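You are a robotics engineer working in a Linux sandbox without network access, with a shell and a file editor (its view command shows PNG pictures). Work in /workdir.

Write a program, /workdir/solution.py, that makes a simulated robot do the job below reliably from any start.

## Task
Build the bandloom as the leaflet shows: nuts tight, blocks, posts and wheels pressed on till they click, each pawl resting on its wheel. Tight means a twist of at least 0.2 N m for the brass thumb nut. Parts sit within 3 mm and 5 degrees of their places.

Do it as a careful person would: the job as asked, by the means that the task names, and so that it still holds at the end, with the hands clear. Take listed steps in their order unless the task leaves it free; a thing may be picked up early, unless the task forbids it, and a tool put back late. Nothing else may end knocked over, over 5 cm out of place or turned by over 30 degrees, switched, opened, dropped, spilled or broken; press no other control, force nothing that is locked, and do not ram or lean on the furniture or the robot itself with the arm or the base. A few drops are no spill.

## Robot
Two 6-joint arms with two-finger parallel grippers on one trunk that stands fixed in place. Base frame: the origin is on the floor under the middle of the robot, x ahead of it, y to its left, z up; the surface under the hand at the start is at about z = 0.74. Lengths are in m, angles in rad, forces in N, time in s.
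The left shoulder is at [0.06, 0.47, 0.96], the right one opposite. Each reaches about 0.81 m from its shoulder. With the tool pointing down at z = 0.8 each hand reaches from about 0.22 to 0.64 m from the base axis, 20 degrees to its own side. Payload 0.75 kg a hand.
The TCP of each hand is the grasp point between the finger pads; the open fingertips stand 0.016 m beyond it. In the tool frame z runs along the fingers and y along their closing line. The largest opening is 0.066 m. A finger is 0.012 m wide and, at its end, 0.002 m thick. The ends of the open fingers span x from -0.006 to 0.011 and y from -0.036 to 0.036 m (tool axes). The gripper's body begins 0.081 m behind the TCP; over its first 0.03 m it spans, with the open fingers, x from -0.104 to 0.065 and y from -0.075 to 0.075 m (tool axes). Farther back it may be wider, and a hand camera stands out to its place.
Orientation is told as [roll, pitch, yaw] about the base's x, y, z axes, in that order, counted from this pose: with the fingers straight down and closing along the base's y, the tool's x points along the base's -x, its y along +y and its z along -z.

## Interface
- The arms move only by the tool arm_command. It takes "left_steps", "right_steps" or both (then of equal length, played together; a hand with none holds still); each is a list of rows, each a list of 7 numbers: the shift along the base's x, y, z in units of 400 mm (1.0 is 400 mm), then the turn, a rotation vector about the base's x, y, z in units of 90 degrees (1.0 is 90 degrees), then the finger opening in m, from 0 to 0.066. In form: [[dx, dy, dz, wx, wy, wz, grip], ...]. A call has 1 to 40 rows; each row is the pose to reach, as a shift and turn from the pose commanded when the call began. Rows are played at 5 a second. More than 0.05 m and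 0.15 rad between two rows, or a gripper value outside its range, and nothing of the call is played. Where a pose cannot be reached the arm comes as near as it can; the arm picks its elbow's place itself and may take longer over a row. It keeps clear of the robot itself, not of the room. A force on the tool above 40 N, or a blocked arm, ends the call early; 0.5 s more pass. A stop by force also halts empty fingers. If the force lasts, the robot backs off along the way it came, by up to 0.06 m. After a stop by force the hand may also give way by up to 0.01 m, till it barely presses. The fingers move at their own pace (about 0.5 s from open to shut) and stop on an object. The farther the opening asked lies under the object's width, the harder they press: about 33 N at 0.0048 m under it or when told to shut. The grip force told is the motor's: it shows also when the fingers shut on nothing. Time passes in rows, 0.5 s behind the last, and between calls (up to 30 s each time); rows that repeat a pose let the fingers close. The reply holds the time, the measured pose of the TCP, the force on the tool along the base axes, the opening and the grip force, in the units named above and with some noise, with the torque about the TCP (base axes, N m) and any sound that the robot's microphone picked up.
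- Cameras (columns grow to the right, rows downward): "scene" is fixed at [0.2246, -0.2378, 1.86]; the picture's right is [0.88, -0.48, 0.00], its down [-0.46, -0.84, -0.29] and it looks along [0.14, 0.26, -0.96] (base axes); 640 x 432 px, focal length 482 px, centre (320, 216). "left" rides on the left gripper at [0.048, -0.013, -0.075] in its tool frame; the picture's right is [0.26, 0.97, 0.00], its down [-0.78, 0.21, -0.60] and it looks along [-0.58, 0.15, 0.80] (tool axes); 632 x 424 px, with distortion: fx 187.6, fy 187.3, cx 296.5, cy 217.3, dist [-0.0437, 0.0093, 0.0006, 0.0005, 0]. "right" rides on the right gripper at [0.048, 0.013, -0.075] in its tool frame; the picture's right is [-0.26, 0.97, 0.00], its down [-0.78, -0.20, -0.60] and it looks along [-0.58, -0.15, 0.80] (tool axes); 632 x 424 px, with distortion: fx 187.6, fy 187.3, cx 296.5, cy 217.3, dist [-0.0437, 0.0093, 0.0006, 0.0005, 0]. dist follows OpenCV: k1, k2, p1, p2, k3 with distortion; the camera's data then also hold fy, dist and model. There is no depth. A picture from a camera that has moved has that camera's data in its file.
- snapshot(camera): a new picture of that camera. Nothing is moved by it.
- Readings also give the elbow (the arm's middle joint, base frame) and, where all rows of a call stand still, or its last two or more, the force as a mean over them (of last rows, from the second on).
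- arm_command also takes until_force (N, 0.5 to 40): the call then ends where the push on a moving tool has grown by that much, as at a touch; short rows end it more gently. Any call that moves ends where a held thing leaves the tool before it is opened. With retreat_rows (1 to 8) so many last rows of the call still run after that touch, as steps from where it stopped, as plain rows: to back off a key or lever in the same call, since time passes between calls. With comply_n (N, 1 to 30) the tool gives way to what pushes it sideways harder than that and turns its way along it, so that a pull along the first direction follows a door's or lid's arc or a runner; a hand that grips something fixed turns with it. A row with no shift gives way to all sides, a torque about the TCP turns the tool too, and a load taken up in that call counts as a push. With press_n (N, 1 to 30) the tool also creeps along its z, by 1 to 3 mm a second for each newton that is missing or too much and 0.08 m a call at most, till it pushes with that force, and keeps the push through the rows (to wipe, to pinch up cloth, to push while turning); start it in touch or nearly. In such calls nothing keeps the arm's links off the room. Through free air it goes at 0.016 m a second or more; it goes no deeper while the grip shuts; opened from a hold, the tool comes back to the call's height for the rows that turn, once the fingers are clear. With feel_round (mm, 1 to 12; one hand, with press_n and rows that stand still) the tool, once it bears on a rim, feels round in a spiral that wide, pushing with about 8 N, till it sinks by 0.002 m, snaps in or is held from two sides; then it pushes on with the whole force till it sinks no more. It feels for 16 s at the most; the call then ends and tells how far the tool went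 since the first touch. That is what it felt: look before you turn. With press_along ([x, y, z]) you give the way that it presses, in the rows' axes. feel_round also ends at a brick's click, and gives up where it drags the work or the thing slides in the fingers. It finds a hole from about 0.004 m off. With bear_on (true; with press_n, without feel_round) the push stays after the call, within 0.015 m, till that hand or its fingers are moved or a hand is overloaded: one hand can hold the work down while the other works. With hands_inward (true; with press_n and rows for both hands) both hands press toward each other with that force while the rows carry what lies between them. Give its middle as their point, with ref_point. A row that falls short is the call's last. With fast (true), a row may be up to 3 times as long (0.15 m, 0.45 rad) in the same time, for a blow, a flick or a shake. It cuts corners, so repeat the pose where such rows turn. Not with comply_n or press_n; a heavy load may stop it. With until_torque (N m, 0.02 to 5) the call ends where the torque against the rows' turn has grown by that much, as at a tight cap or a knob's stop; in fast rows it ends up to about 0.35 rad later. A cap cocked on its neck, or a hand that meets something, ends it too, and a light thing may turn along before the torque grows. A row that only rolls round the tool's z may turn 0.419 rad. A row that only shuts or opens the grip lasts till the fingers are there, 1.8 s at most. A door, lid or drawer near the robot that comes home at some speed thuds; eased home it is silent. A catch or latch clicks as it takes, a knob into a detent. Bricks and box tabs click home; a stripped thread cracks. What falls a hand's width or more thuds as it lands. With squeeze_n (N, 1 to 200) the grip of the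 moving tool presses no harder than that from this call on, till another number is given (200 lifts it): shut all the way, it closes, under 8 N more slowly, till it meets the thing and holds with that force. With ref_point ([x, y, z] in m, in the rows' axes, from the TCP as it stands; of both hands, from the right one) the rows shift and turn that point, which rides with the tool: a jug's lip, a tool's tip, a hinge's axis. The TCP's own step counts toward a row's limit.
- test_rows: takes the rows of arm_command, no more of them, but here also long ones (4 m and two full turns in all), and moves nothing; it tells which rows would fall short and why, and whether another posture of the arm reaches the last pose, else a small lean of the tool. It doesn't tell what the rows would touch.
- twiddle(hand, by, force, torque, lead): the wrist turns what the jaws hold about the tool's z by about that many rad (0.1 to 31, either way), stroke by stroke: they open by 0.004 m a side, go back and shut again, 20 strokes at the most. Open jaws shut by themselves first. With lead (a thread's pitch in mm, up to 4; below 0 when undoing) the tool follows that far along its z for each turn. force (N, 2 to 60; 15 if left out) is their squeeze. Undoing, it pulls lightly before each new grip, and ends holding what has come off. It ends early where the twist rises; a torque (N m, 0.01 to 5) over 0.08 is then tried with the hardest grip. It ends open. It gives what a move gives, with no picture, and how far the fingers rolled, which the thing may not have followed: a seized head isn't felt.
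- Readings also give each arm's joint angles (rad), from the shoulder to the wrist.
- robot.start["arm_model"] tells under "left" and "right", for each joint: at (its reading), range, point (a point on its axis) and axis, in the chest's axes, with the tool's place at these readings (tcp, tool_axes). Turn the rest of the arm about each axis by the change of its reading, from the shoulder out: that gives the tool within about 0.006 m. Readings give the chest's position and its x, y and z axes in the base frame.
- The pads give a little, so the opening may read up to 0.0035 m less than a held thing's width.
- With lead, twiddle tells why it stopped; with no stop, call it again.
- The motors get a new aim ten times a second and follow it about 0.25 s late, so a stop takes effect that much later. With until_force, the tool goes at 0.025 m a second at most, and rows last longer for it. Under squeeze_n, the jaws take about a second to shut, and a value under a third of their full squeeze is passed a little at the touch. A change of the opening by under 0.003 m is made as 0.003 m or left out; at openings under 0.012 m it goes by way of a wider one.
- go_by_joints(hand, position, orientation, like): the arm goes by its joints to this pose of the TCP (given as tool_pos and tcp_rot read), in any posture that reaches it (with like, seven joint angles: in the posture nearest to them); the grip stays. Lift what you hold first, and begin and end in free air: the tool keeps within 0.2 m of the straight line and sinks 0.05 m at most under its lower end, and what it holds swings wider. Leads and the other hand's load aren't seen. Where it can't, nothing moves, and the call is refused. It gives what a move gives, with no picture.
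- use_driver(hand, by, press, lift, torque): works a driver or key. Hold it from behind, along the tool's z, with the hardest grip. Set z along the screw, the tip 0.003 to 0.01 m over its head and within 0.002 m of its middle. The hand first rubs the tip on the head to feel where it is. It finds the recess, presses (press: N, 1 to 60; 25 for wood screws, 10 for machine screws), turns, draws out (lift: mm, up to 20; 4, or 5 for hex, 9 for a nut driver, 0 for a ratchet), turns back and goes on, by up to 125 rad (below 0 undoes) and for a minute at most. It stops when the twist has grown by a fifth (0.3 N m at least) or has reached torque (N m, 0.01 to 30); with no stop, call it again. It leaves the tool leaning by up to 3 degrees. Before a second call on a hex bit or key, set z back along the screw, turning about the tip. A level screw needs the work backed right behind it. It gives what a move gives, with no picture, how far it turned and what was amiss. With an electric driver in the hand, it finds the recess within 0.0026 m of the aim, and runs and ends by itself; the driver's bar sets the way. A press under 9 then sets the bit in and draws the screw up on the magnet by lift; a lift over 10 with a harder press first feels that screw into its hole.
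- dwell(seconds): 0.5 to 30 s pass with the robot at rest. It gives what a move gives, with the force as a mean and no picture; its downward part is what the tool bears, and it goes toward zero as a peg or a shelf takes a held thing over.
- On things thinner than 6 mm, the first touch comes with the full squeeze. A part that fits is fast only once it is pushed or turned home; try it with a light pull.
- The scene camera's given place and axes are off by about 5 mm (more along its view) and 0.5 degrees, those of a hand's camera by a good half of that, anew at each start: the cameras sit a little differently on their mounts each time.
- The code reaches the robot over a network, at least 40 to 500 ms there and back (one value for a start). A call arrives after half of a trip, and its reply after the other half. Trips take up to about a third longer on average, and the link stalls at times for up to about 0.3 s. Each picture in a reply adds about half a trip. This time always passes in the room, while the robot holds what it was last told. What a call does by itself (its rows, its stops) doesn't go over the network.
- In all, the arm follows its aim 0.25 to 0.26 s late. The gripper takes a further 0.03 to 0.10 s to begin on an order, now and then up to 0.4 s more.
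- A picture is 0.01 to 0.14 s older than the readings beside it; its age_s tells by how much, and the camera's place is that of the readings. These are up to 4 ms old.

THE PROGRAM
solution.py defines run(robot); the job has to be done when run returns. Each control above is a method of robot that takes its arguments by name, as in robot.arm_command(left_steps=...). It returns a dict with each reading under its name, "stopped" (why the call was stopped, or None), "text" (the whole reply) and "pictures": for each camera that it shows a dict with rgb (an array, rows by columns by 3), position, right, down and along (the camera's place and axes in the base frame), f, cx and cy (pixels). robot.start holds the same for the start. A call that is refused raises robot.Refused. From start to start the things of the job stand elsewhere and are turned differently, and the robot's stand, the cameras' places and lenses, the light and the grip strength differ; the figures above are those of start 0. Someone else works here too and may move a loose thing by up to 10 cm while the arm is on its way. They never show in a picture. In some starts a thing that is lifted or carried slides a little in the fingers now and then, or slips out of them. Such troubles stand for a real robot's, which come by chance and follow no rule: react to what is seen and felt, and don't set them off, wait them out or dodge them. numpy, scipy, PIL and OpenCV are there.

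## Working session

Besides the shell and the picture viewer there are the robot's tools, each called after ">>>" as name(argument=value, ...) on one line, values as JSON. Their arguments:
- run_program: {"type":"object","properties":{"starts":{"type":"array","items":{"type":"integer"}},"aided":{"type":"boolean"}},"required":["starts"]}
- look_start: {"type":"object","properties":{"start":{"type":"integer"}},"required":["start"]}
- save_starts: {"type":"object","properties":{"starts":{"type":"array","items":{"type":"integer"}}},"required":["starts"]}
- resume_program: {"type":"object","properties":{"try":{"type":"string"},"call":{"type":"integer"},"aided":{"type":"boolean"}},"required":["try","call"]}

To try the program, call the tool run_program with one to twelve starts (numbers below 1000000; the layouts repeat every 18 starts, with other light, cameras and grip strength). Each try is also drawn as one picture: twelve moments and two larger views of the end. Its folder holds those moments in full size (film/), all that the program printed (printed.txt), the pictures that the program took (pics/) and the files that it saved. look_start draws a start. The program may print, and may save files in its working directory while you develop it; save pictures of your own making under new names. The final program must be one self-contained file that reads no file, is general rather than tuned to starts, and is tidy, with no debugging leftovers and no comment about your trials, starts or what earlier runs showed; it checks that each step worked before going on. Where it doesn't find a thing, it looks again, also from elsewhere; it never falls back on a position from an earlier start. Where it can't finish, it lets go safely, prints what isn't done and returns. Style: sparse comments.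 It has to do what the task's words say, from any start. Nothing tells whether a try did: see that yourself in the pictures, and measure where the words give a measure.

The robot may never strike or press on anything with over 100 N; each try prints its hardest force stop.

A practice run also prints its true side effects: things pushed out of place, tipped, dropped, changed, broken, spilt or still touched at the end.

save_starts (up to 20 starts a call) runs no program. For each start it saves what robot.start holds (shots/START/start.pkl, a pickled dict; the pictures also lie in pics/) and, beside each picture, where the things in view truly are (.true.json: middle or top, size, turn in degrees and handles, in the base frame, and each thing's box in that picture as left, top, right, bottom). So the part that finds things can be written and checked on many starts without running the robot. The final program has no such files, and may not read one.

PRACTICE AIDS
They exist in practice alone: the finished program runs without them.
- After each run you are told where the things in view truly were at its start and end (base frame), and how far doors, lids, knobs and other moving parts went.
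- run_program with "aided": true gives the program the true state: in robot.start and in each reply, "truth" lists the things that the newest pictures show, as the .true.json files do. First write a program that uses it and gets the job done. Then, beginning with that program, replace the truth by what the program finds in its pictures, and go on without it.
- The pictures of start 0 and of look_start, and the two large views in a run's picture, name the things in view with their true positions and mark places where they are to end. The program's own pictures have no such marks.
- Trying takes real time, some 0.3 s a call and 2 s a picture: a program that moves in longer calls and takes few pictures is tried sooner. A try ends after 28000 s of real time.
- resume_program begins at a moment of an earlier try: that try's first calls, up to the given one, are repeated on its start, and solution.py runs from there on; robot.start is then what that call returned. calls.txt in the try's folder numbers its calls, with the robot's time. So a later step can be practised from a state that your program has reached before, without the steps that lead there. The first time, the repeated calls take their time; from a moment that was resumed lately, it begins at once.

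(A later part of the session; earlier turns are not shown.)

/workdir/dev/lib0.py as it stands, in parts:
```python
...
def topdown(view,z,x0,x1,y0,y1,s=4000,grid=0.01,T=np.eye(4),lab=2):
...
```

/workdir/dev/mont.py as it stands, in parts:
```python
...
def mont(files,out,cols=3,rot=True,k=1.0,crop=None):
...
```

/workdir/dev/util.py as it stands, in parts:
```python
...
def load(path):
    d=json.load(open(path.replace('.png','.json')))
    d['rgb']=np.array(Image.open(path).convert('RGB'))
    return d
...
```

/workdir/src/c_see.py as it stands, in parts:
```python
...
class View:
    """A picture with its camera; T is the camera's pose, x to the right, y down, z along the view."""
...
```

View /workdir/pics/leaflet.png

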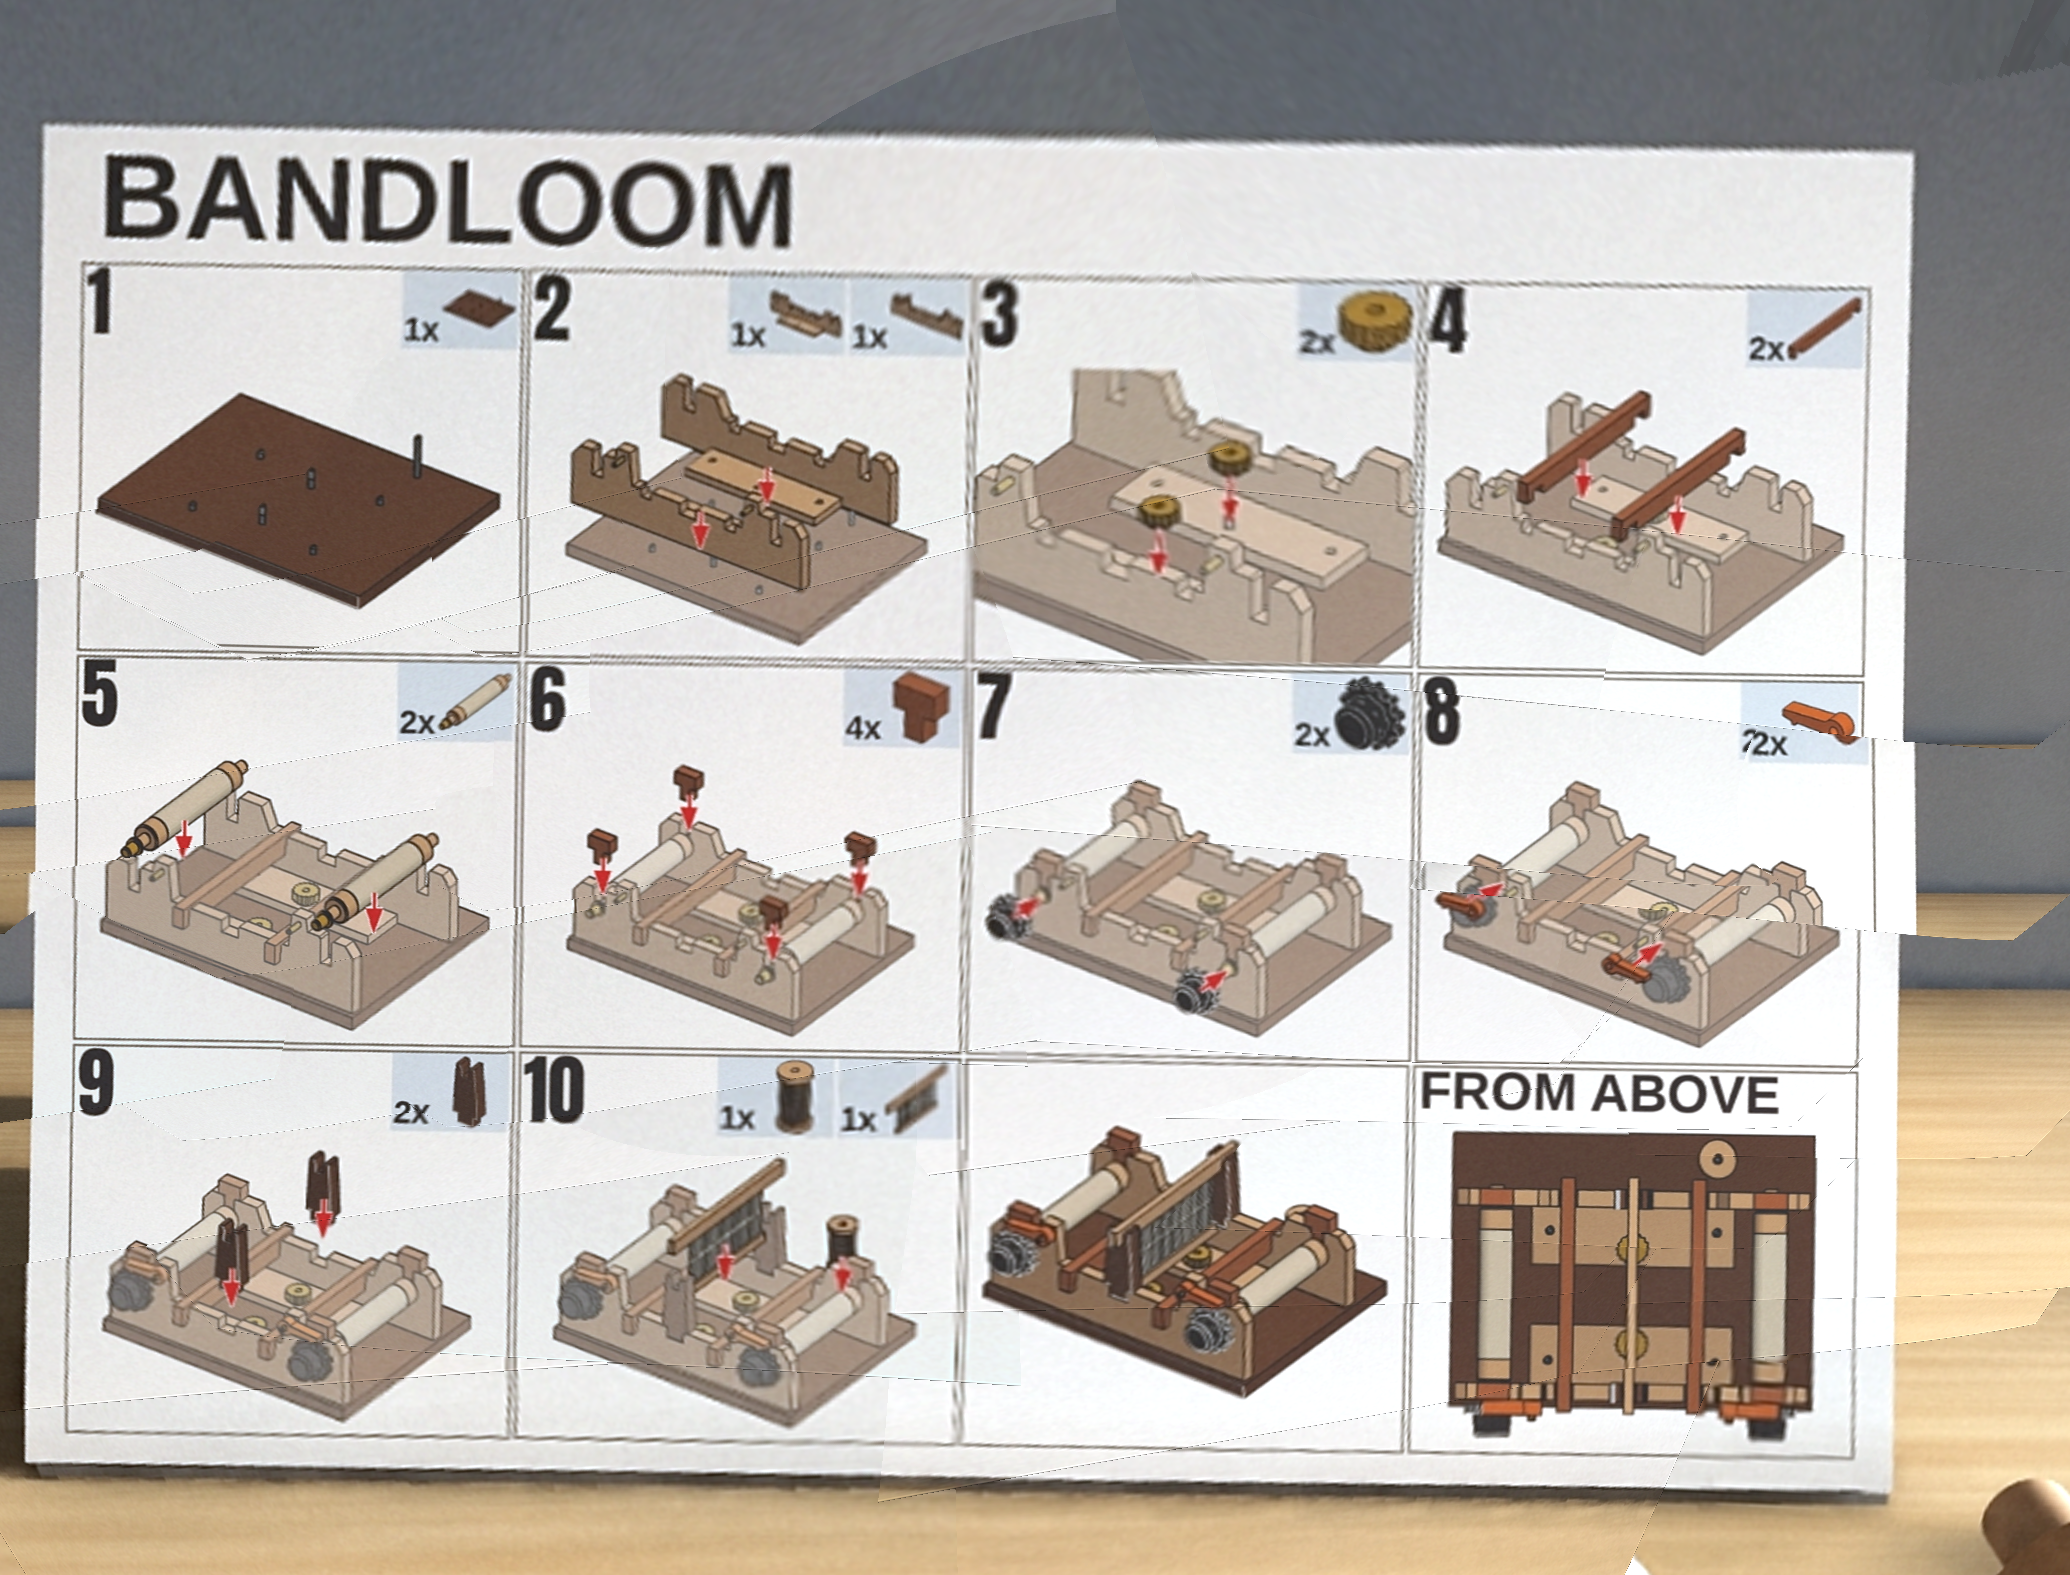

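```bash
cd /workdir && cat dev/explore_lib.py dev/exp_common.py dev/bundle.py dev/kinfit.py dev/hv.py dev/fing2.py dev/util.py dev/mont.py dev/lib0.py dev/plot.py
```

```text
import numpy as np, pickle, time
from scipy.spatial.transform import Rotation as Rot
R0=np.diag([-1.,1,-1])
np.set_printoptions(precision=4,suppress=True,linewidth=200)
def rpy(r,p,y): return Rot.from_euler('xyz',[r,p,y]).as_matrix()@R0
def Rz(a): c,s=np.cos(a),np.sin(a);return np.array([[c,-s,0],[s,c,0],[0,0,1.]])
def Ry(a): c,s=np.cos(a),np.sin(a);return np.array([[c,0,s],[0,1.,0],[-s,0,c]])
def Rx(a): c,s=np.cos(a),np.sin(a);return np.array([[1.,0,0],[0,c,-s],[0,s,c]])
LO=np.array([-3.05,-1.815,0.035,-3.05,-1.83,-3.05]);HI=np.array([3.05,1.22,3.1,3.05,2.199,3.05])
UP=np.hypot(.06,.3);BEND=np.arctan2(.06,.3)
def sh(side): return np.array([0.06,0.47 if side=='left' else -0.47,0.96])
def fk(side,q):
    A=Rz(q[0])@Ry(q[1]);B=A@Ry(q[2]);R=B@Rz(q[3])@Ry(q[4])@Rz(q[5])
    return sh(side)+A@[.06,0,.3]+B[:,2]*.3+R[:,2]*.2,R
def ik(side,p,R):
    w=p-0.2*R[:,2]-sh(side);r=np.hypot(w[0],w[1]);d=np.linalg.norm(w)
    if d>0.597 or d<0.15: return None
    e=np.arccos((d*d-UP*UP-.09)/(2*UP*.3))
    q=np.zeros(6);q[0]=np.arctan2(w[1],w[0]);q[2]=e+BEND
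    q[1]=np.arctan2(r,w[2])-np.arctan2(.3*np.sin(e),UP+.3*np.cos(e))-BEND
    M=(Rz(q[0])@Ry(q[1]+q[2])).T@R
    q[4]=np.arccos(M[2,2]);q[3]=np.arctan2(M[1,2],M[0,2]);q[5]=np.arctan2(M[2,1],-M[2,0])
    if abs(q[3])>2.2: q[4]*=-1;q[3]-=np.pi*np.sign(q[3]);q[5]-=np.pi*np.sign(q[5])
    return q if (q>LO+.03).all() and (q<HI-.03).all() else None
LOG=[]
class Arm:
    def __init__(s,robot,side):
        s.r=robot;s.side=side;s.last=robot.start
        s.p,s.R=s.meas();s.g=0.066
    def meas(s): return np.array(s.last[s.side+'_tool_pos']),rpy(*s.last[s.side+'_tcp_rot'])
    def q(s):
        q=np.array(s.last[s.side+'_joint angles'])[[0,1,3,4,5,6]]
        return q*([-1,1,1,-1,1,-1] if s.side=='left' else 1)
    def go(s,p,R,g=None,step=0.04,hold=0,quiet=True,**kw):
        g=s.g if g is None else g
        p=np.array(p,float)
        if ik(s.side,p,R) is None: print('unreachable',p);return None
        d=p-s.p;w=Rot.from_matrix(R@s.R.T).as_rotvec()
        n=int(max(1,np.ceil(np.linalg.norm(d)/step),np.ceil(np.linalg.norm(w)/0.14)))
        rows=[list(d*k/n/0.4)+list(w*k/n/(np.pi/2))+[g] for k in range(1,n+1)]
        rows+=[rows[-1]]*hold
        o=s.r.arm_command(**{s.side+'_steps':rows},**kw)
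        s.p=p;s.R=R;s.g=g;s.last=o
        e=np.array(o[s.side+'_tool_pos'])-s.p;er=Rot.from_matrix(rpy(*o[s.side+'_tcp_rot'])@R.T).as_rotvec()
        LOG.append((s.side,p,R,{k:v for k,v in o.items() if k!='pictures'}))
        if not quiet or o['stopped'] or np.linalg.norm(e)>0.04: print(s.side,'go',s.p,'err mm',e*1000,'deg',np.degrees(er),'F',o[s.side+'_contact_force'],o['stopped'],'t',o['clock'])
        return o
    def go2(s,p,R,**kw):
        p=np.array(p,float)
        if s.go(p+[0,0,0.012],R,**kw) is None: return None
        e=p-s.meas()[0]
        if np.linalg.norm(e)>0.004: s.go(s.p+e,R,**kw)
        return s.last
    def snap(s): return s.r.snapshot(camera=s.side)
def savelog(): pickle.dump(LOG,open('log.pkl','wb'))
HAND=np.array([[0,.036,.016],[0,-.036,.016]]+[[x,y,z] for x in(-.104,.065) for y in (-.075,.075) for z in(-.081,-.12)]+[[.07,0,-.06]])
def low(p,R): return (p+HAND@R.T)[:,2].min()
def jq(side,q): return list(np.insert(np.array(q)*([-1,1,1,-1,1,-1] if side=='left' else 1),2,0))
def rec(A,o,tag=''):
    A.last=o;d={k:v for k,v in o.items() if k!='pictures'};d['tag']=tag;LOG.append((A.side,A.p,A.R,d));return o
def gj(robot,A,p,R):
    q=ik(A.side,np.array(p),R)
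    if q is None: print('no ik',p);return False
    try: o=robot.go_by_joints(hand=A.side,position=list(p),orientation=list(Rot.from_matrix(R@R0).as_euler('xyz')),like=jq(A.side,q))
    except robot.Refused as e: print('refused',e);return False
    A.p,A.R=np.array(p),R;rec(A,o,'gj')
    return True
def path(robot,A,poses,tag='',g=None,**kw):
    A.g=A.g if g is None else g
    rows=[list((p-A.p)/.4)+list(Rot.from_matrix(R@A.R.T).as_rotvec()/(np.pi/2))+[A.g] for p,R in poses]
    o=robot.arm_command(**{A.side+'_steps':rows},**kw);A.p,A.R=poses[-1]
    return rec(A,o,tag)
from scene0 import *
from explore_lib import ik,fk,rpy
P='../runs/006_start0/pics/'
def field(view,r):
    t=cv2.GaussianBlur(view.tone,(0,0),0.8)
    gx=cv2.Sobel(t,cv2.CV_32F,1,0)/8;gy=cv2.Sobel(t,cv2.CV_32F,0,1)/8
    a,b,c=(gx*gx).mean(2),(gy*gy).mean(2),(gx*gy).mean(2)
    m=np.sqrt(a+b);th=0.5*np.arctan2(2*c,a-b);s=strength(m*0.5)
    out=[]
    k=cv2.getStructuringElement(cv2.MORPH_ELLIPSE,(2*r+1,2*r+1))
    for i in range(12):
        x=(s*np.exp((np.cos(2*(th-i*PI/12))-1)*7)).astype(np.float32)
        x=cv2.GaussianBlur(cv2.dilate(x,k),(0,0),r*.6+.1)
        out.append(x-0.7*cv2.GaussianBlur(x,(0,0),3*r+3))
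    return np.array(out)
class MView(View):
    def open_to(s,P,others=()):
        ok=View.open_to(s,P,others);uv=s.project(P[ok]).astype(int)
        if s.mask is not None: ok[ok]=~s.mask[uv[:,1],uv[:,0]]
        return ok
def views():
    files=sorted(glob.glob(P+'*_[lr]*.png'))[2:]
    V=[]
    masks={}
    for side in('left','right'):
        m=np.zeros((424,632),np.uint8)
        if side=='left':
            for poly in ([(228,156),(150,162),(80,190),(30,240),(0,250),(0,424),(120,424),(190,290),(242,180)],[(350,188),(440,225),(530,280),(632,300),(632,424),(400,424),(345,210)]): cv2.fillPoly(m,[np.array(poly)],1)
        else:
            for poly in ([(232,182),(140,222),(50,275),(0,300),(0,424),(175,424),(236,200)],[(354,152),(450,152),(540,172),(632,225),(632,424),(470,424),(410,290),(350,175)]): cv2.fillPoly(m,[np.array(poly)],1)
        masks[side]=cv2.dilate(m,np.ones((7,7)))>0
    for f in files:
        v=MView(load(f));v.side='left' if 'left' in f else 'right';v.mask=masks[v.side];v.name=os.path.basename(f)[:-4];v.T0=v.T.copy();v.tone=v.tone.astype(np.float16);V.append(v)
    return V
def near(v,ob,S,d=0.4):
    return [j for j,(k,T) in enumerate(ob) if norm(apply(T,S[k].middle)-v.T[:3,3])-S[k].radius<d]
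def all_edges(v,ob,S,spacing,d=0.3):
    th=[(S[k],T) for k,T in ob];out=[]
    for j in near(v,ob,S,d):
        e=Edges(v,S[ob[j][0]],ob[j][1],th[:j]+th[j+1:],spacing)
        if len(e)>3: out.append((j,e))
    return out
def coarse(v,ob,S,st=0.010,sr=0.04,rng=np.random.default_rng(0)):
    v.tone=v.tone.astype(np.float32)
    es=all_edges(v,ob,S,5)
    Pw,n,w=[],[],[]
    for j,e in es:
        a,b,c=e.place(ob[j][1]);Pw.append(a);n.append(c);w.append(np.where(e.outline,1,.5)*np.clip(.25/np.linalg.norm(a-v.T[:3,3],axis=1),0,2)**1.5)
    Pw,n,w=map(np.concatenate,(Pw,n,w));b=np.round(np.arctan2(n[:,1],n[:,0])/PI*12).astype(int)%12
    sel=rng.choice(len(Pw),min(len(Pw),350),replace=False,p=w/w.sum());Pw,b=Pw[sel],b[sel]
    def sc(X,F):
        R=Rotation.from_rotvec(X[:,3:]).as_matrix()@v.T[:3,:3]
        uv=v.lens(np.matmul((Pw[None]-(v.T[:3,3]+X[:,None,:3])).astype(np.float32),R.astype(np.float32)));ok=v.inside(uv);uv=np.where(ok[...,None],uv+.5,0).astype(int)
        return (F[b,uv[...,1],uv[...,0]]*ok*~v.mask[uv[...,1],uv[...,0]]).mean(1)
    sig=np.array([st]*3+[sr]*3);X=rng.normal(size=(4000,6))*sig
    for r,k in((7,.3),(4,.15),(2,.07),(1,.035)):
        F=field(v,r)
        for it in range(3):
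            s=sc(X,F)-0.0015*((X/sig)**2).sum(1);o=np.argsort(-s)[:40];E=X[o];best=s[o[0]]
            X=np.r_[E,np.repeat(E,25,0)+rng.normal(size=(1000,6))*sig*k*rng.uniform(.2,1,(1000,1))+(E[rng.integers(40,size=1000)]-E[rng.integers(40,size=1000)])*rng.uniform(0,.6,(1000,1))]
    v.T=nudged(v.T,E[0]);v.tone=v.tone.astype(np.float16)
    return best
def refine_cam(v,ob,S,sigmas=(3,2,1.5,1,1),prior=(0.02,0.06)):
    v.tone=v.tone.astype(np.float32)
    for k,sg in enumerate(sigmas):
        if k%2==0: es=all_edges(v,ob,S,3)
        H=np.diag([prior[0]**-2]*3+[prior[1]**-2]*3);g=H@diff(v.T0,v.T);tot=[]
        for j,e in es:
            Pw,uv,n=e.place(ob[j][1]);G=e.slopes(Pw,uv,n);r,w,q=e.match(uv,n,sg);J=-np.c_[G,np.cross(Pw-v.T[:3,3],G)]
            H+=(J.T*w)@J*.2;g+=J.T@(w*r)*.2;tot.append(q)
        v.T=nudged(v.T,np.linalg.solve(H,g)*1.3)
    v.tone=v.tone.astype(np.float16)
    return np.concatenate(tot).mean()
if __name__=='__main__':
    ob=initial();V=views();res={}
    for v in V[int(sys.argv[1])::2]:
        a=coarse(v,ob,S);b=refine_cam(v,ob,S);res[v.name]=(v.T,a,b)
        d=diff(v.T,v.T0);print(v.name,'%.2f %.2f'%(a,b),(d[:3]*1000).round(1),np.degrees(d[3:]).round(1),flush=True)
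    pickle.dump(res,open('cams%s.pkl'%sys.argv[1],'wb'))
from bundle2 import *
from explore_lib import Rz,Ry,sh
from scipy.optimize import least_squares
V,ob,dims=restore()
LOG=pickle.load(open('../runs/006_start0/log.pkl','rb'))
def chain(side,q):
    A=Rz(q[0])@Ry(q[1]);B=A@Ry(q[2]);C=B@Rz(q[3]);Dd=C@Ry(q[4]);R=Dd@Rz(q[5])
    s=sh(side);e=s+A@[.06,0,.3];w=e+B[:,2]*.3;p=w+R[:,2]*.2
    ax=np.array([EZ,A[:,1],B[:,1],B[:,2],C[:,1],R[:,2]]);pt=np.array([s,s,e,w,w,w])
    return pose(R,p),ax,pt
def grav(side,q):
    T,ax,pt=chain(side,q);R=T[:3,:3]
    ms=[(1,.8,(pt[1]+pt[2])/2+(pt[2]-pt[1])*.2),(2,.7,(pt[2]+pt[3])/2),(5,.9,pt[3]+R@[-.01,0,.08])]
    return np.array([sum(ax[i]@np.cross(c-pt[i],-9.81*m*EZ) for l,m,c in ms if l>=i) for i in range(6)])
data={}
for side in('left','right'):
    rows=[]
    for v in V:
        if v.side!=side or v.q<.58: continue
        L=[(norm(apply(pose(rpy(*o[side+'_tcp_rot']),o[side+'_tool_pos']),np.array([.048,-.013 if side=='left' else .013,-.075]))-v.T0[:3,3]),i) for i,(s,p,R,o) in enumerate(LOG) if s==side]
        d,i=min(L);o=LOG[i][3];Tt=pose(rpy(*o[side+'_tcp_rot']),o[side+'_tool_pos'])
        qm=np.array(o[side+'_joint angles'])[[0,1,3,4,5,6]]*([-1,1,1,-1,1,-1] if side=='left' else 1)
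        rows.append((v,Tt,qm,ik(side,LOG[i][1],LOG[i][2]),d))
    C=np.mean([inv(r[1])@r[0].T0 for r in rows],0);u,_,vv=np.linalg.svd(C[:3,:3]);C[:3,:3]=u@vv
    print(side,len(rows),C,max(r[4] for r in rows))
    data[side]=rows,C
    qs=[ik(side,*(lambda T:(T[:3,3],T[:3,:3]))(r[0].T0@inv(C))) for r in rows];qs=[a if a is not None else r[2] for a,r in zip(qs,rows)]
    print('q ik - q read',np.std([a-r[2] for a,r in zip(qs,rows)],0),np.mean([a-r[2] for a,r in zip(qs,rows)],0))
    G=[grav(side,q) for q in qs]
    def pred(x,i):
        q=qs[i]+x[:6]+x[12:18]*G[i]+x[18:24]*np.tanh(G[i]/.05)+x[24:30]*np.sin(qs[i])+x[30:36]*np.cos(qs[i])+x[42:48]*np.tanh((rows[i][3]-qs[i])/.002)
        T=chain(side,q)[0];s=sh(side)
        T=shift(*(s+x[36:39]))@pose(expm(x[39:42]))@shift(*-s)@T
        return T@C@pose(expm(x[9:12]),x[6:9])
    def res(x,sig): return np.r_[np.concatenate([diff(r[0].T,pred(x,i))/([.0005]*3+[.003]*3) for i,r in enumerate(rows)]),x/sig]
    for name,on in [('off',[0]),('grav',[0,1]),('grav+play',[0,1,2]),('grav+ecc',[0,1,3]),('grav+base',[0,1,4]),('grav+drive',[0,1,5]),('all',[0,1,2,3,4,5])]:
        sig=np.full(48,1e-6);sig[:6]=.03;sig[6:9]=.003;sig[9:12]=.006
        if 1 in on: sig[12:18]=.02
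        if 2 in on: sig[18:24]=.01
        if 3 in on: sig[24:36]=.01
        if 4 in on: sig[36:39]=.003;sig[39:42]=.01
        if 5 in on: sig[42:48]=.01
        x=least_squares(res,np.zeros(48),args=(sig,),loss='soft_l1',x_scale=sig,max_nfev=15).x
        r=np.array([diff(r[0].T,pred(x,i)) for i,r in enumerate(rows)])
        print(name,(np.median(abs(r[:,:3]),0)*1480).round(2),np.degrees(np.median(abs(r[:,3:]),0)*1.48).round(2))
        if name in('grav','all'): print((x*1000).round(1).reshape(-1,6))
    J=[]
    for i,r in enumerate(rows):
        T=r[0].T@inv(C@pose(expm(x[9:12]),x[6:9]));q=ik(side,T[:3,3],T[:3,:3])
        if q is not None: J.append(np.r_[qs[i],q-qs[i],G[i]])
    np.save('J_%s.npy'%side,J)
from lib0 import *
from explore_lib import *
src=open('kinfit.py').read();exec(src[src.index('def chain'):src.index('data={}')])
CAL=pickle.load(open('cal0.pkl','rb'))
def true(side,T,q=None):
    x,C=CAL[side];qq=ik(side,T[:3,3],T[:3,:3])
    if qq is None: qq=q
    T=chain(side,qq+x[:6]+x[18:24]*grav(side,qq))[0];s=sh(side);T=shift(*(s+x[12:15]))@pose(expm(x[15:18]))@shift(*-s)@T
    return T,T@C@pose(expm(x[9:12]),x[6:9])
def handviews(run):
    LOG=pickle.load(open(run+'/log.pkl','rb'));H=[l[3] for l in LOG if l[3].get('tag')=='hand'][::1]
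    H=[h for i,h in enumerate(H) if i==0 or h['clock']!=H[i-1]['clock']]
    fs=sorted(glob.glob(run+'/pics/*right.png'))[1:];out=[]
    for f,o in zip(fs,H):
        v=View(load(f));TL=true('left',pose(rpy(*o['left_tcp_rot']),o['left_tool_pos']))[0]
        v.T=inv(TL)@true('right',v.T@inv(CAL['right'][1]),np.array(o['right_joint angles'])[[0,1,3,4,5,6]])[1];v.gap=o['left_finger_gap'];v.name=f[-13:-10];out.append(v)
    return out
def slab(v,ax,c,u0,u1,z0,z1,s=2500):
    us=u0+(np.arange(int((u1-u0)*s))+.5)/s;zs=z0+(np.arange(int((z1-z0)*s))+.5)/s;U,Z=np.meshgrid(us,zs)
    P=np.stack([U,U*0+c,Z] if ax==0 else [U*0+c,U,Z],-1);im=cv2.remap(np.ascontiguousarray(v.rgb[...,::-1]),v.project(P).astype(np.float32),None,cv2.INTER_CUBIC)
    im=(255*(im/255.)**.6).astype(np.uint8)
    for a in np.arange(np.ceil(u0*100),u1*100):
        for b in np.arange(np.ceil(z0*100),z1*100): cv2.circle(im,(int((a/100-u0)*s),int((b/100-z0)*s)),1,(0,255,0) if a and b else (0,0,255),-1)
        if a%2==0: cv2.putText(im,'%d'%(a*10),(int((a/100-u0)*s)-8,10),0,.35,(0,255,255))
    for b in np.arange(np.ceil(z0*50),z1*50): cv2.putText(im,'%d'%(b*20),(0,int((b/50-z0)*s)+4),0,.35,(0,255,255))
    cv2.putText(im,'%s %s=%d'%(v.name,'yx'[ax],c*1000),(40,30),0,.5,(255,0,255));return im
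if __name__=='__main__':
    V=handviews('../runs/011_start0')
    for v in V: print(v.name,v.T[:3,3],v.gap)
    mont([slab(V[4],0,0,-.14,.1,-.24,.03),slab(V[6],1,0,-.12,.12,-.24,.03),slab(V[2],1,-.08,-.12,.12,-.24,.03)],'../pics/m.png',3)
from hv import *
def convex(s,points):
    P=np.array(points,float)*MM;h=ConvexHull(P)
    for i,(face,N) in enumerate(zip(h.simplices,h.equations[:,:3])):
        for k,j in enumerate(h.neighbors[i]):
            M=h.equations[j,:3]
            if j>i and N@M<0.9999:
                a,b=P[np.delete(face,k)];s.edge(a,b,N,M,smooth=N@M>0.8)
    s.hulls.append(P);return s
def finger(D,sg):
    blade=[(D.xa,0,16),(D.xb,0,16),(D.xa,D.t,16),(D.xb,D.t,16),(D.x1,D.i1,D.z1),(D.x1,D.o1,D.z1),(D.x2,D.i2,D.z2),(D.x2,D.o1,D.z2)]
    bulge=[(D.cx+D.r*np.cos(a),y,D.cz+D.r*np.sin(a)) for a in np.linspace(-1.3,1.2,8) for y in (D.i3-D.sl*np.sin(a),D.o3)]+[(D.x2-D.k,y,z) for y,z in((D.i3,D.z3),(D.o3,D.z3),(D.i2,D.z2),(D.o1,D.z2))]+[(D.x4,y,-58) for y in (D.i4,D.o3)]
    block=[(x,y,z) for x in (D.x5,D.x6) for y in (D.i4,D.o4) for z in (-58,-72)]
    s=Shape(1.5)
    for P in (blade,bulge,block): convex(s,np.array(P)*[1,sg,1])
    return s.done()
FD=dict(xa=7.3,xb=-2.2,t=1.5,x1=21,i1=4,o1=22,z1=-38,x2=-20,i2=4,z2=-40,cx=18,cz=-49,r=9.5,i3=6,o3=24,sl=1,k=5,z3=-52,x4=-23,i4=8,o4=24,x5=-20,x6=17)
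fs=sorted(glob.glob('../runs/011_start0/pics/*left.png'))[1:];gaps=[66.1,44.8,28.1,12.2,0]
V=[View(load(f)) for f in fs]
for v,g in zip(V,gaps): v.T=CAL['left'][1]@shift(0,0,.0027);v.gap=g*MM
def things(d,g): return [(finger(Dims(d),s),shift(0,s*g/2,0)) for s in(1,-1)]
from scipy.optimize import least_squares
d=dict(FD);keys=list(d)
for it,sg in enumerate((8,8,6,6,4,4,3,2,2,1.5)):
    obs=[]
    for v in V[:4]:
        th=things(d,v.gap)
        for j,(s,T) in enumerate(th):
            e=Edges(v,s,T,[th[1-j]],5);P,uv,n=e.place(T);r,w,q=e.match(uv,n,sg);k=e.outline
            obs.append((v,j,T,e.P[k],e.slopes(P,uv,n)[k],r[k],w[k]))
    base=things(d,0)
    def pts(dd,sgn):
        out=[];global convex;old=convex;convex=lambda s,P:out.append(np.array(P,float)*MM);od=Shape.done;Shape.done=lambda s:s
        finger(Dims(dd),sgn);convex=old;Shape.done=od;return np.concatenate(out)
    H=np.eye(len(keys))*.3;g=np.array([(FD[k]-d[k])*.05 for k in keys])
    for v,j,T,P,G,r,w in obs:
        sgn=1-2*j;X=pts(d,sgn);JX=np.stack([pts({**d,k:d[k]+1},sgn)-X for k in keys],-1)
        I,Jj=np.triu_indices(len(X),1);A,B=X[I],X[Jj];t=np.clip(((P[:,None]-A)*(B-A)).sum(2)/(((B-A)**2).sum(1)+1e-12),0,1);dist=np.linalg.norm(A+t[...,None]*(B-A)-P[:,None],axis=2);b=dist.argmin(1);t=t[np.arange(len(P)),b][:,None,None]
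        J=np.einsum('ni,nik->nk',G,JX[I[b]]*(1-t)+JX[Jj[b]]*t);H+=(J.T*w)@J*.1;g+=J.T@(w*r)*.1
    for k,x in zip(keys,np.linalg.solve(H,g)*1.3): d[k]+=x
print({k:round(float(x),1) for k,x in d.items()})
for v in V: v.rgb=(255*(v.rgb/255.)**.6).astype(np.uint8)
HV=handviews('../runs/011_start0')
for v in HV: v.rgb=(255*(v.rgb/255.)**.6).astype(np.uint8)
mont([overlay(v,things(d,v.gap),1,flip=False) for v in V[::2]]+[overlay(v,things(d,v.gap),3,crop=(210,0,420,140),flip=False) for v in HV[4:7]],'../pics/m.png',3)
import numpy as np, json, cv2, pickle, glob, os
from PIL import Image
def load(path):
    d=json.load(open(path.replace('.png','.json')))
    d['rgb']=np.array(Image.open(path).convert('RGB'))
    return d
def KD(c):
    K=np.array([[c['f'],0,c['cx']],[0,c.get('fy',c['f']),c['cy']],[0,0,1.]])
    return K,np.array(c.get('dist',[0,0,0,0,0]),float)
def RC(c):
    R=np.array([c['right'],c['down'],c['along']],float).T
    u,s,v=np.linalg.svd(R); return u@v,np.array(c['position'],float)
def ray(c,uv):
    K,D=KD(c); R,p=RC(c)
    n=cv2.undistortPointsIter(np.array(uv,float).reshape(-1,1,2),K,D,None,None,(3,50,1e-9)).reshape(-1,2)
    d=np.c_[n,np.ones(len(n))]@R.T
    return p,d/np.linalg.norm(d,axis=1)[:,None]
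def tri(obs):
    A=np.zeros((3,3));b=np.zeros(3)
    for c,uv in obs:
        p,d=ray(c,uv);d=d[0];M=np.eye(3)-np.outer(d,d);A+=M;b+=M@p
    return np.linalg.solve(A,b)
def onz(c,uv,z):
    p,d=ray(c,uv); return p+d*((z-p[2])/d[:,2:3])
def zoom(path,box,k,out,interp=cv2.INTER_CUBIC):
    a=cv2.imread(path)[box[1]:box[3],box[0]:box[2]]
    cv2.imwrite(out,cv2.resize(a,None,fx=k,fy=k,interpolation=interp))
import sys,cv2,numpy as np
def mont(files,out,cols=3,rot=True,k=1.0,crop=None):
    ims=[]
    for f in files:
        a=cv2.imread(f) if isinstance(f,str) else f
        if crop: a=a[crop[1]:crop[3],crop[0]:crop[2]]
        if rot and isinstance(f,str) and 'scene' not in f: a=np.ascontiguousarray(a[::-1,::-1])
        a=cv2.resize(a,None,fx=k,fy=k,interpolation=cv2.INTER_CUBIC if k>1 else cv2.INTER_AREA)
        if isinstance(f,str): cv2.putText(a,f.split('/')[-1][:-4],(3,14),0,0.5,(0,255,255),1)
        ims.append(a)
    h=max(a.shape[0] for a in ims);w=max(a.shape[1] for a in ims)
    W=np.zeros((h*((len(ims)+cols-1)//cols),w*cols,3),np.uint8)
    for i,a in enumerate(ims): W[(i//cols)*h:(i//cols)*h+a.shape[0],(i%cols)*w:(i%cols)*w+a.shape[1]]=a
    cv2.imwrite(out,W)
if __name__=='__main__': mont(sys.argv[3:],sys.argv[1],int(sys.argv[2]))
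import sys,time,glob,json,pickle,os
for f in ('/workdir/src/a_geom.py','/workdir/dev/param_parts.py','/workdir/src/c_see.py'): exec(compile(open(f).read(),f,'exec'))
from util import load
from mont import mont
np.set_printoptions(precision=4,suppress=True,linewidth=200)
def topdown(view,z,x0,x1,y0,y1,s=4000,grid=0.01,T=np.eye(4),lab=2):
    xs=x1-(np.arange(int((x1-x0)*s))+.5)/s;ys=y1-(np.arange(int((y1-y0)*s))+.5)/s
    X,Y=np.meshgrid(xs,ys,indexing='ij');uv=view.project(apply(T,np.stack([X,Y,np.full_like(X,z)],-1))).astype(np.float32)
    im=cv2.remap(np.ascontiguousarray(view.rgb[...,::-1]),uv,None,cv2.INTER_CUBIC)
    if grid:
        for x in np.arange(np.ceil(x0/grid),x1/grid):
            for y in np.arange(np.ceil(y0/grid),y1/grid): cv2.circle(im,(int((y1-y*grid)*s),int((x1-x*grid)*s)),1,(0,255,0),-1)
            if x%lab==0: cv2.putText(im,'%d'%round(x*grid*1000),(0,int((x1-x*grid)*s)+4),0,.4,(0,255,255),1)
        for y in np.arange(np.ceil(y0/grid),y1/grid):
            if y%lab==0: cv2.putText(im,'%d'%round(y*grid*1000),(int((y1-y*grid)*s)-10,10),0,.4,(0,255,255),1)
    return im
def overlay(view,things,k=2,crop=None,flip=True,spacing=2.0,im=None):
    im=cv2.resize(np.ascontiguousarray(view.rgb[...,::-1]),None,fx=k,fy=k,interpolation=cv2.INTER_CUBIC)
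    for j,(s,T) in enumerate(things):
        e=Edges(view,s,T,things[:j]+things[j+1:],spacing)
        if not len(e): continue
        P,uv,n=e.place(T)
        for (u,v),o in zip((uv+.5)*k-.5,e.outline): cv2.circle(im,(int(u*16),int(v*16)),10,(0,255,0) if o else (255,200,0),-1,cv2.LINE_AA,4)
    if crop is not None: im=im[max(0,int(crop[1]*k)):int(crop[3]*k),max(0,int(crop[0]*k)):int(crop[2]*k)]
    return np.ascontiguousarray(im[::-1,::-1]) if flip else im
import numpy as np,cv2
COL=[(0,0,255),(0,160,0),(255,0,0),(0,150,200),(200,0,200),(150,150,0),(0,0,0)]
def plot(series,w=620,h=260,title='',dots=True,lines=True):
    im=np.full((h,w,3),255,np.uint8)
    S=[(np.arange(len(s)),np.array(s)) if not isinstance(s,tuple) else (np.array(s[0]),np.array(s[1])) for s in series]
    x0,x1=min(s[0].min() for s in S),max(s[0].max() for s in S);y0,y1=min(s[1].min() for s in S),max(s[1].max() for s in S)
    f=lambda x,y:(int(45+(x-x0)/(x1-x0+1e-12)*(w-55)),int(h-20-(y-y0)/(y1-y0+1e-12)*(h-35)))
    for y in np.linspace(y0,y1,5): cv2.line(im,f(x0,y),f(x1,y),(225,)*3);cv2.putText(im,'%.3g'%y,(0,f(x0,y)[1]+4),0,.38,(0,0,0))
    for x in np.linspace(x0,x1,5): cv2.putText(im,'%.3g'%x,(f(x,y0)[0]-15,h-4),0,.38,(0,0,0))
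    for k,(X,Y) in enumerate(S):
        P=[f(x,y) for x,y in zip(X,Y)]
        if lines: cv2.polylines(im,[np.array(P)],False,COL[k%7],1,cv2.LINE_AA)
        if dots:
            for p in P: cv2.circle(im,p,1,COL[k%7],-1)
    cv2.putText(im,title,(50,12),0,.45,(0,0,0));return im
```

View /workdir/start0/pics/000_scene.png

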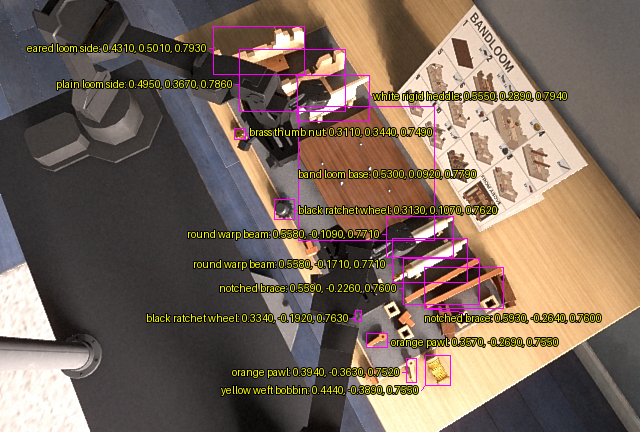

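```bash
cd /workdir && ls pics && cat dev/param_parts.py | head -80 && cat shots/0/pics/000_scene.true.json | head -c 1500; ls runs/006_start0 runs/006_start0/pics | head -20; cat runs/006_start0/calls.txt | head -10
```

```text
leaflet.png
m.png
m2.png
scenes0.png
scenes1.png
scenes2.png
z.png


# ---------------------------------------------------------------- the kit

def mirrored(half):
    return half + [(-x, z) for x, z in reversed(half)]


def at_mm(x=0.0, y=0.0, z=0.0):
    return shift(x * MM, y * MM, z * MM)


def base_shape(D):
    s = Shape(3).box(-152, 152, -115.5, 115.5, -D.bt, 0)
    for y in (D.mid + D.dow, D.mid - D.dow):
        for x in (-D.dx, D.dx):
            s.lathe([(D.dr, 0), (D.dr, D.dh - 1), (D.dr - 1, D.dh)], at_mm(x, y))
    for y in (D.mid + D.stud, D.mid - D.stud):
        s.lathe([(D.sr, 0), (D.sr, D.sh - 1), (D.sr - 1, D.sh)], at_mm(0, y))
    return s.lathe([(D.pr, 0), (D.pr, D.ph - 1), (D.pr - 1, D.ph)], at_mm(D.px, D.py)).done()


def side_shape(D, eared):
    """The wall's middle plane is y = 0; the flange lies toward +y."""
    rise = [(D.e1, D.H), (D.e2, D.eH), (D.e3, D.eH), (D.e4, D.h)] if eared else [(D.r1, D.H), (D.r2, D.h)]
    half = [(148, 0), (148, D.cz), (D.cx, D.H), (D.bx + D.bw, D.H), (D.bx + D.bw, D.bz), (D.bx - D.bw, D.bz), (D.bx - D.bw, D.H)] + rise + [
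        (D.nx + D.nw, D.h), (D.nx + D.nw, D.nz), (D.nx - D.nw, D.nz), (D.nx - D.nw, D.h), (D.mw, D.h), (D.mw, D.mz)]
    s = Shape().prism(mirrored(half), -D.wt, D.wt, UPRIGHT).box(-D.fx, D.fx, D.wt, D.fy, 0, D.ft)
    for x, y, r in ((-D.dx, D.wall - D.dow, D.hr), (D.dx, D.wall - D.dow, D.hr), (0, D.wall - D.stud, D.hr2)):
        s.circle(r, D.ft, at_mm(x, y))
    for x in (-D.ex, D.ex) if eared else ():
        s.lathe([(D.er, D.wt), (D.er, D.el - 1), (D.er - 1, D.el)], at_mm(x, 0, D.ez) @ UPRIGHT)
    return s.done()


def brace_shape(D):
    half = [(D.k1, 0), (D.k1, D.kz), (D.k2, D.kz), (D.k2, 0), (99, 0), (99, D.kh)]
    return Shape().prism(mirrored(half), -D.kt, D.kt, UPRIGHT).done()


def beam_shape(D):
    """Along z, with the brass end up; z = 0 is the middle of the barrel."""
    return Shape().lathe([(D.jr - 1, -D.j0), (D.jr, 1 - D.j0), (D.jr, -D.j1), (D.br - 1, -D.j1), (D.br, 1 - D.j1), (D.br, D.j1 - 1), (D.br - 1, D.j1), (D.jr, D.j1),
                          (D.jr, D.c0), (D.cr, D.c0), (D.cr, D.c1), (D.ar, D.c1), (D.ar, D.a1 - 1), (D.ar - 1, D.a1)]).done()


def block_shape(D):
    """z = 0 is the shoulder under the head."""
    return Shape(1.5).box(-D.ow, D.ow, -D.ot, D.ot, 0, D.oh).box(-D.sw, D.sw, -D.st, D.st, -D.sl, 0).done()


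def post_shape(D):
    half = [(D.p0, 0), (D.p1, D.pH), (D.ps, D.pH), (D.ps, D.pz)]
    return Shape(1.5).prism(mirrored(half), -D.pt, D.pt, UPRIGHT).box(-D.tw, D.tw, -D.tt, D.tt, -D.tl, 0).done()


def pawl_shape(D):
    """The eye is at the origin; the arm lies along x and the tooth points toward -y."""
    a0 = np.arcsin(D.aw / D.ey)
    eye = [(D.ey * np.cos(a), D.ey * np.sin(a)) for a in np.linspace(a0, 2 * PI - a0, 16)]
    arm = [(D.t0, -D.aw2), (D.t1, -D.ty), (D.t2, -D.ty), (D.t3, -D.aw2), (D.al, -D.aw2), (D.al, D.aw3), (D.ak, D.aw4)]
    s = Shape(1.5).prism(eye + arm, -6, 6, solid=False).circle(D.eh, 6).circle(D.eh, -6, facing=-1)
    s.solid([(x, y, z) for x, y in eye for z in (-6, 6)])
    return s.solid([(x, y, z) for x, y in [eye[0], eye[-1]] + arm[-3:] for z in (-6, 6)]).done()


def wheel_shape(D):
    """z = 0 is the face with the bore; the knob is up."""
    s = Shape(1.5).lathe([(D.w0, D.wz), (D.w0, D.w3), (D.w4, 28)])
    return s.lathe([(D.wr, 0), (D.wr, D.wz)]).done()


def nut_shape(D):
    return Shape(1.5).lathe([(D.nb, -7), (D.nb, D.nq), (D.nr, D.nq), (D.nr, 7)]).circle(D.nh, 7).circle(D.nh, -7, facing=-1).done()


def bobbin_shape(D):
    half = [(D.yr, D.yz), (16, D.yz), (16, D.yh)]
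    s = Shape(1.5).lathe([(r, -z) for r, z in reversed(half)] + half)
    return s.circle(D.yo, D.yh).circle(D.yo, -D.yh, facing=-1).done()
{"time_s": 0.0, "things": [{"name": "band loom base", "centre": [0.53, 0.092, 0.779], "size": [0.304, 0.231, 0.061], "yaw": -90.0, "tilt": 0, "foot_top_z": [0.749, 0.81], "box": [298, 106, 434, 240]}, {"name": "eared loom side", "centre": [0.431, 0.501, 0.793], "size": [0.296, 0.082, 0.089], "yaw": 174.0, "tilt": 0, "foot_top_z": [0.749, 0.838], "box": [213, 26, 304, 74]}, {"name": "plain loom side", "centre": [0.495, 0.367, 0.786], "size": [0.296, 0.064, 0.075], "yaw": 180.0, "tilt": 0, "foot_top_z": [0.749, 0.824], "box": [239, 49, 345, 111]}, {"name": "notched brace", "centre": [0.559, -0.226, 0.76], "size": [0.198, 0.012, 0.022], "yaw": 0.0, "tilt": 0, "foot_top_z": [0.749, 0.771], "box": [403, 258, 479, 304]}, {"name": "round warp beam", "centre": [0.558, -0.109, 0.771], "size": [0.028, 0.028, 0.2], "yaw": -90.0, "tilt": 90, "foot_top_z": [0.755, 0.786], "box": [386, 216, 453, 257]}, {"name": "notched brace", "centre": [0.593, -0.264, 0.76], "size": [0.198, 0.012, 0.022], "yaw": -4.0, "tilt": 0, "foot_top_z": [0.749, 0.771], "box": [424, 267, 503, 308]}, {"name": "round warp beam", "centre": [0.558, -0.171, 0.771], "size": [0.028, 0.028, 0.2], "yaw": -90.0, "tilt": 90, "foot_top_z": [0.755, 0.786], "box": [392, 238, 467, 282]}, {"name": "orange pawl", "centre": [0.357, -0.269, 0.755], "size": [0.05, 0.017, 0.012], "yaw": 180.0, "tilt": 180, "foot_top_z": [0.749, 0.761], "box": [366, 333, 387, 347]}, {"name": "orange pawl", "centre": [0.394, -0.363, 0.752], "size": [0.05,runs/006_start0:
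calls.txt
film
film.png
log.pkl
pics
printed.txt
solution.py

runs/006_start0/pics:
000_left.json
000_left.png
000_right.json
000_right.png
000_scene.json
000_scene.png
007_left.json
007_left.png
013_left.json
013_left.png
1 2.2 s arm_command
2 3.7 s arm_command
3 5.5 s go_by_joints
4 6.7 s arm_command
5 7.5 s arm_command
6 7.6 s snapshot
7 9.3 s arm_command
8 10.7 s go_by_joints
9 12.1 s arm_command
10 12.9 s arm_command
```

```bash
cd /workdir/dev && cat > lay.py <<'E'
from lib0 import *
ims=[]
for n in range(18):
    v=View(load('../shots/%d/pics/000_scene.png'%n))
    im=topdown(v,0.755,0.22,0.76,-0.52,0.72,s=520,grid=0)
    cv2.putText(im,str(n),(5,20),0,.7,(0,255,255),2);ims.append(im)
mont(ims,'../pics/m.png',3)
E
python lay.py
```

```text
(no output)
```

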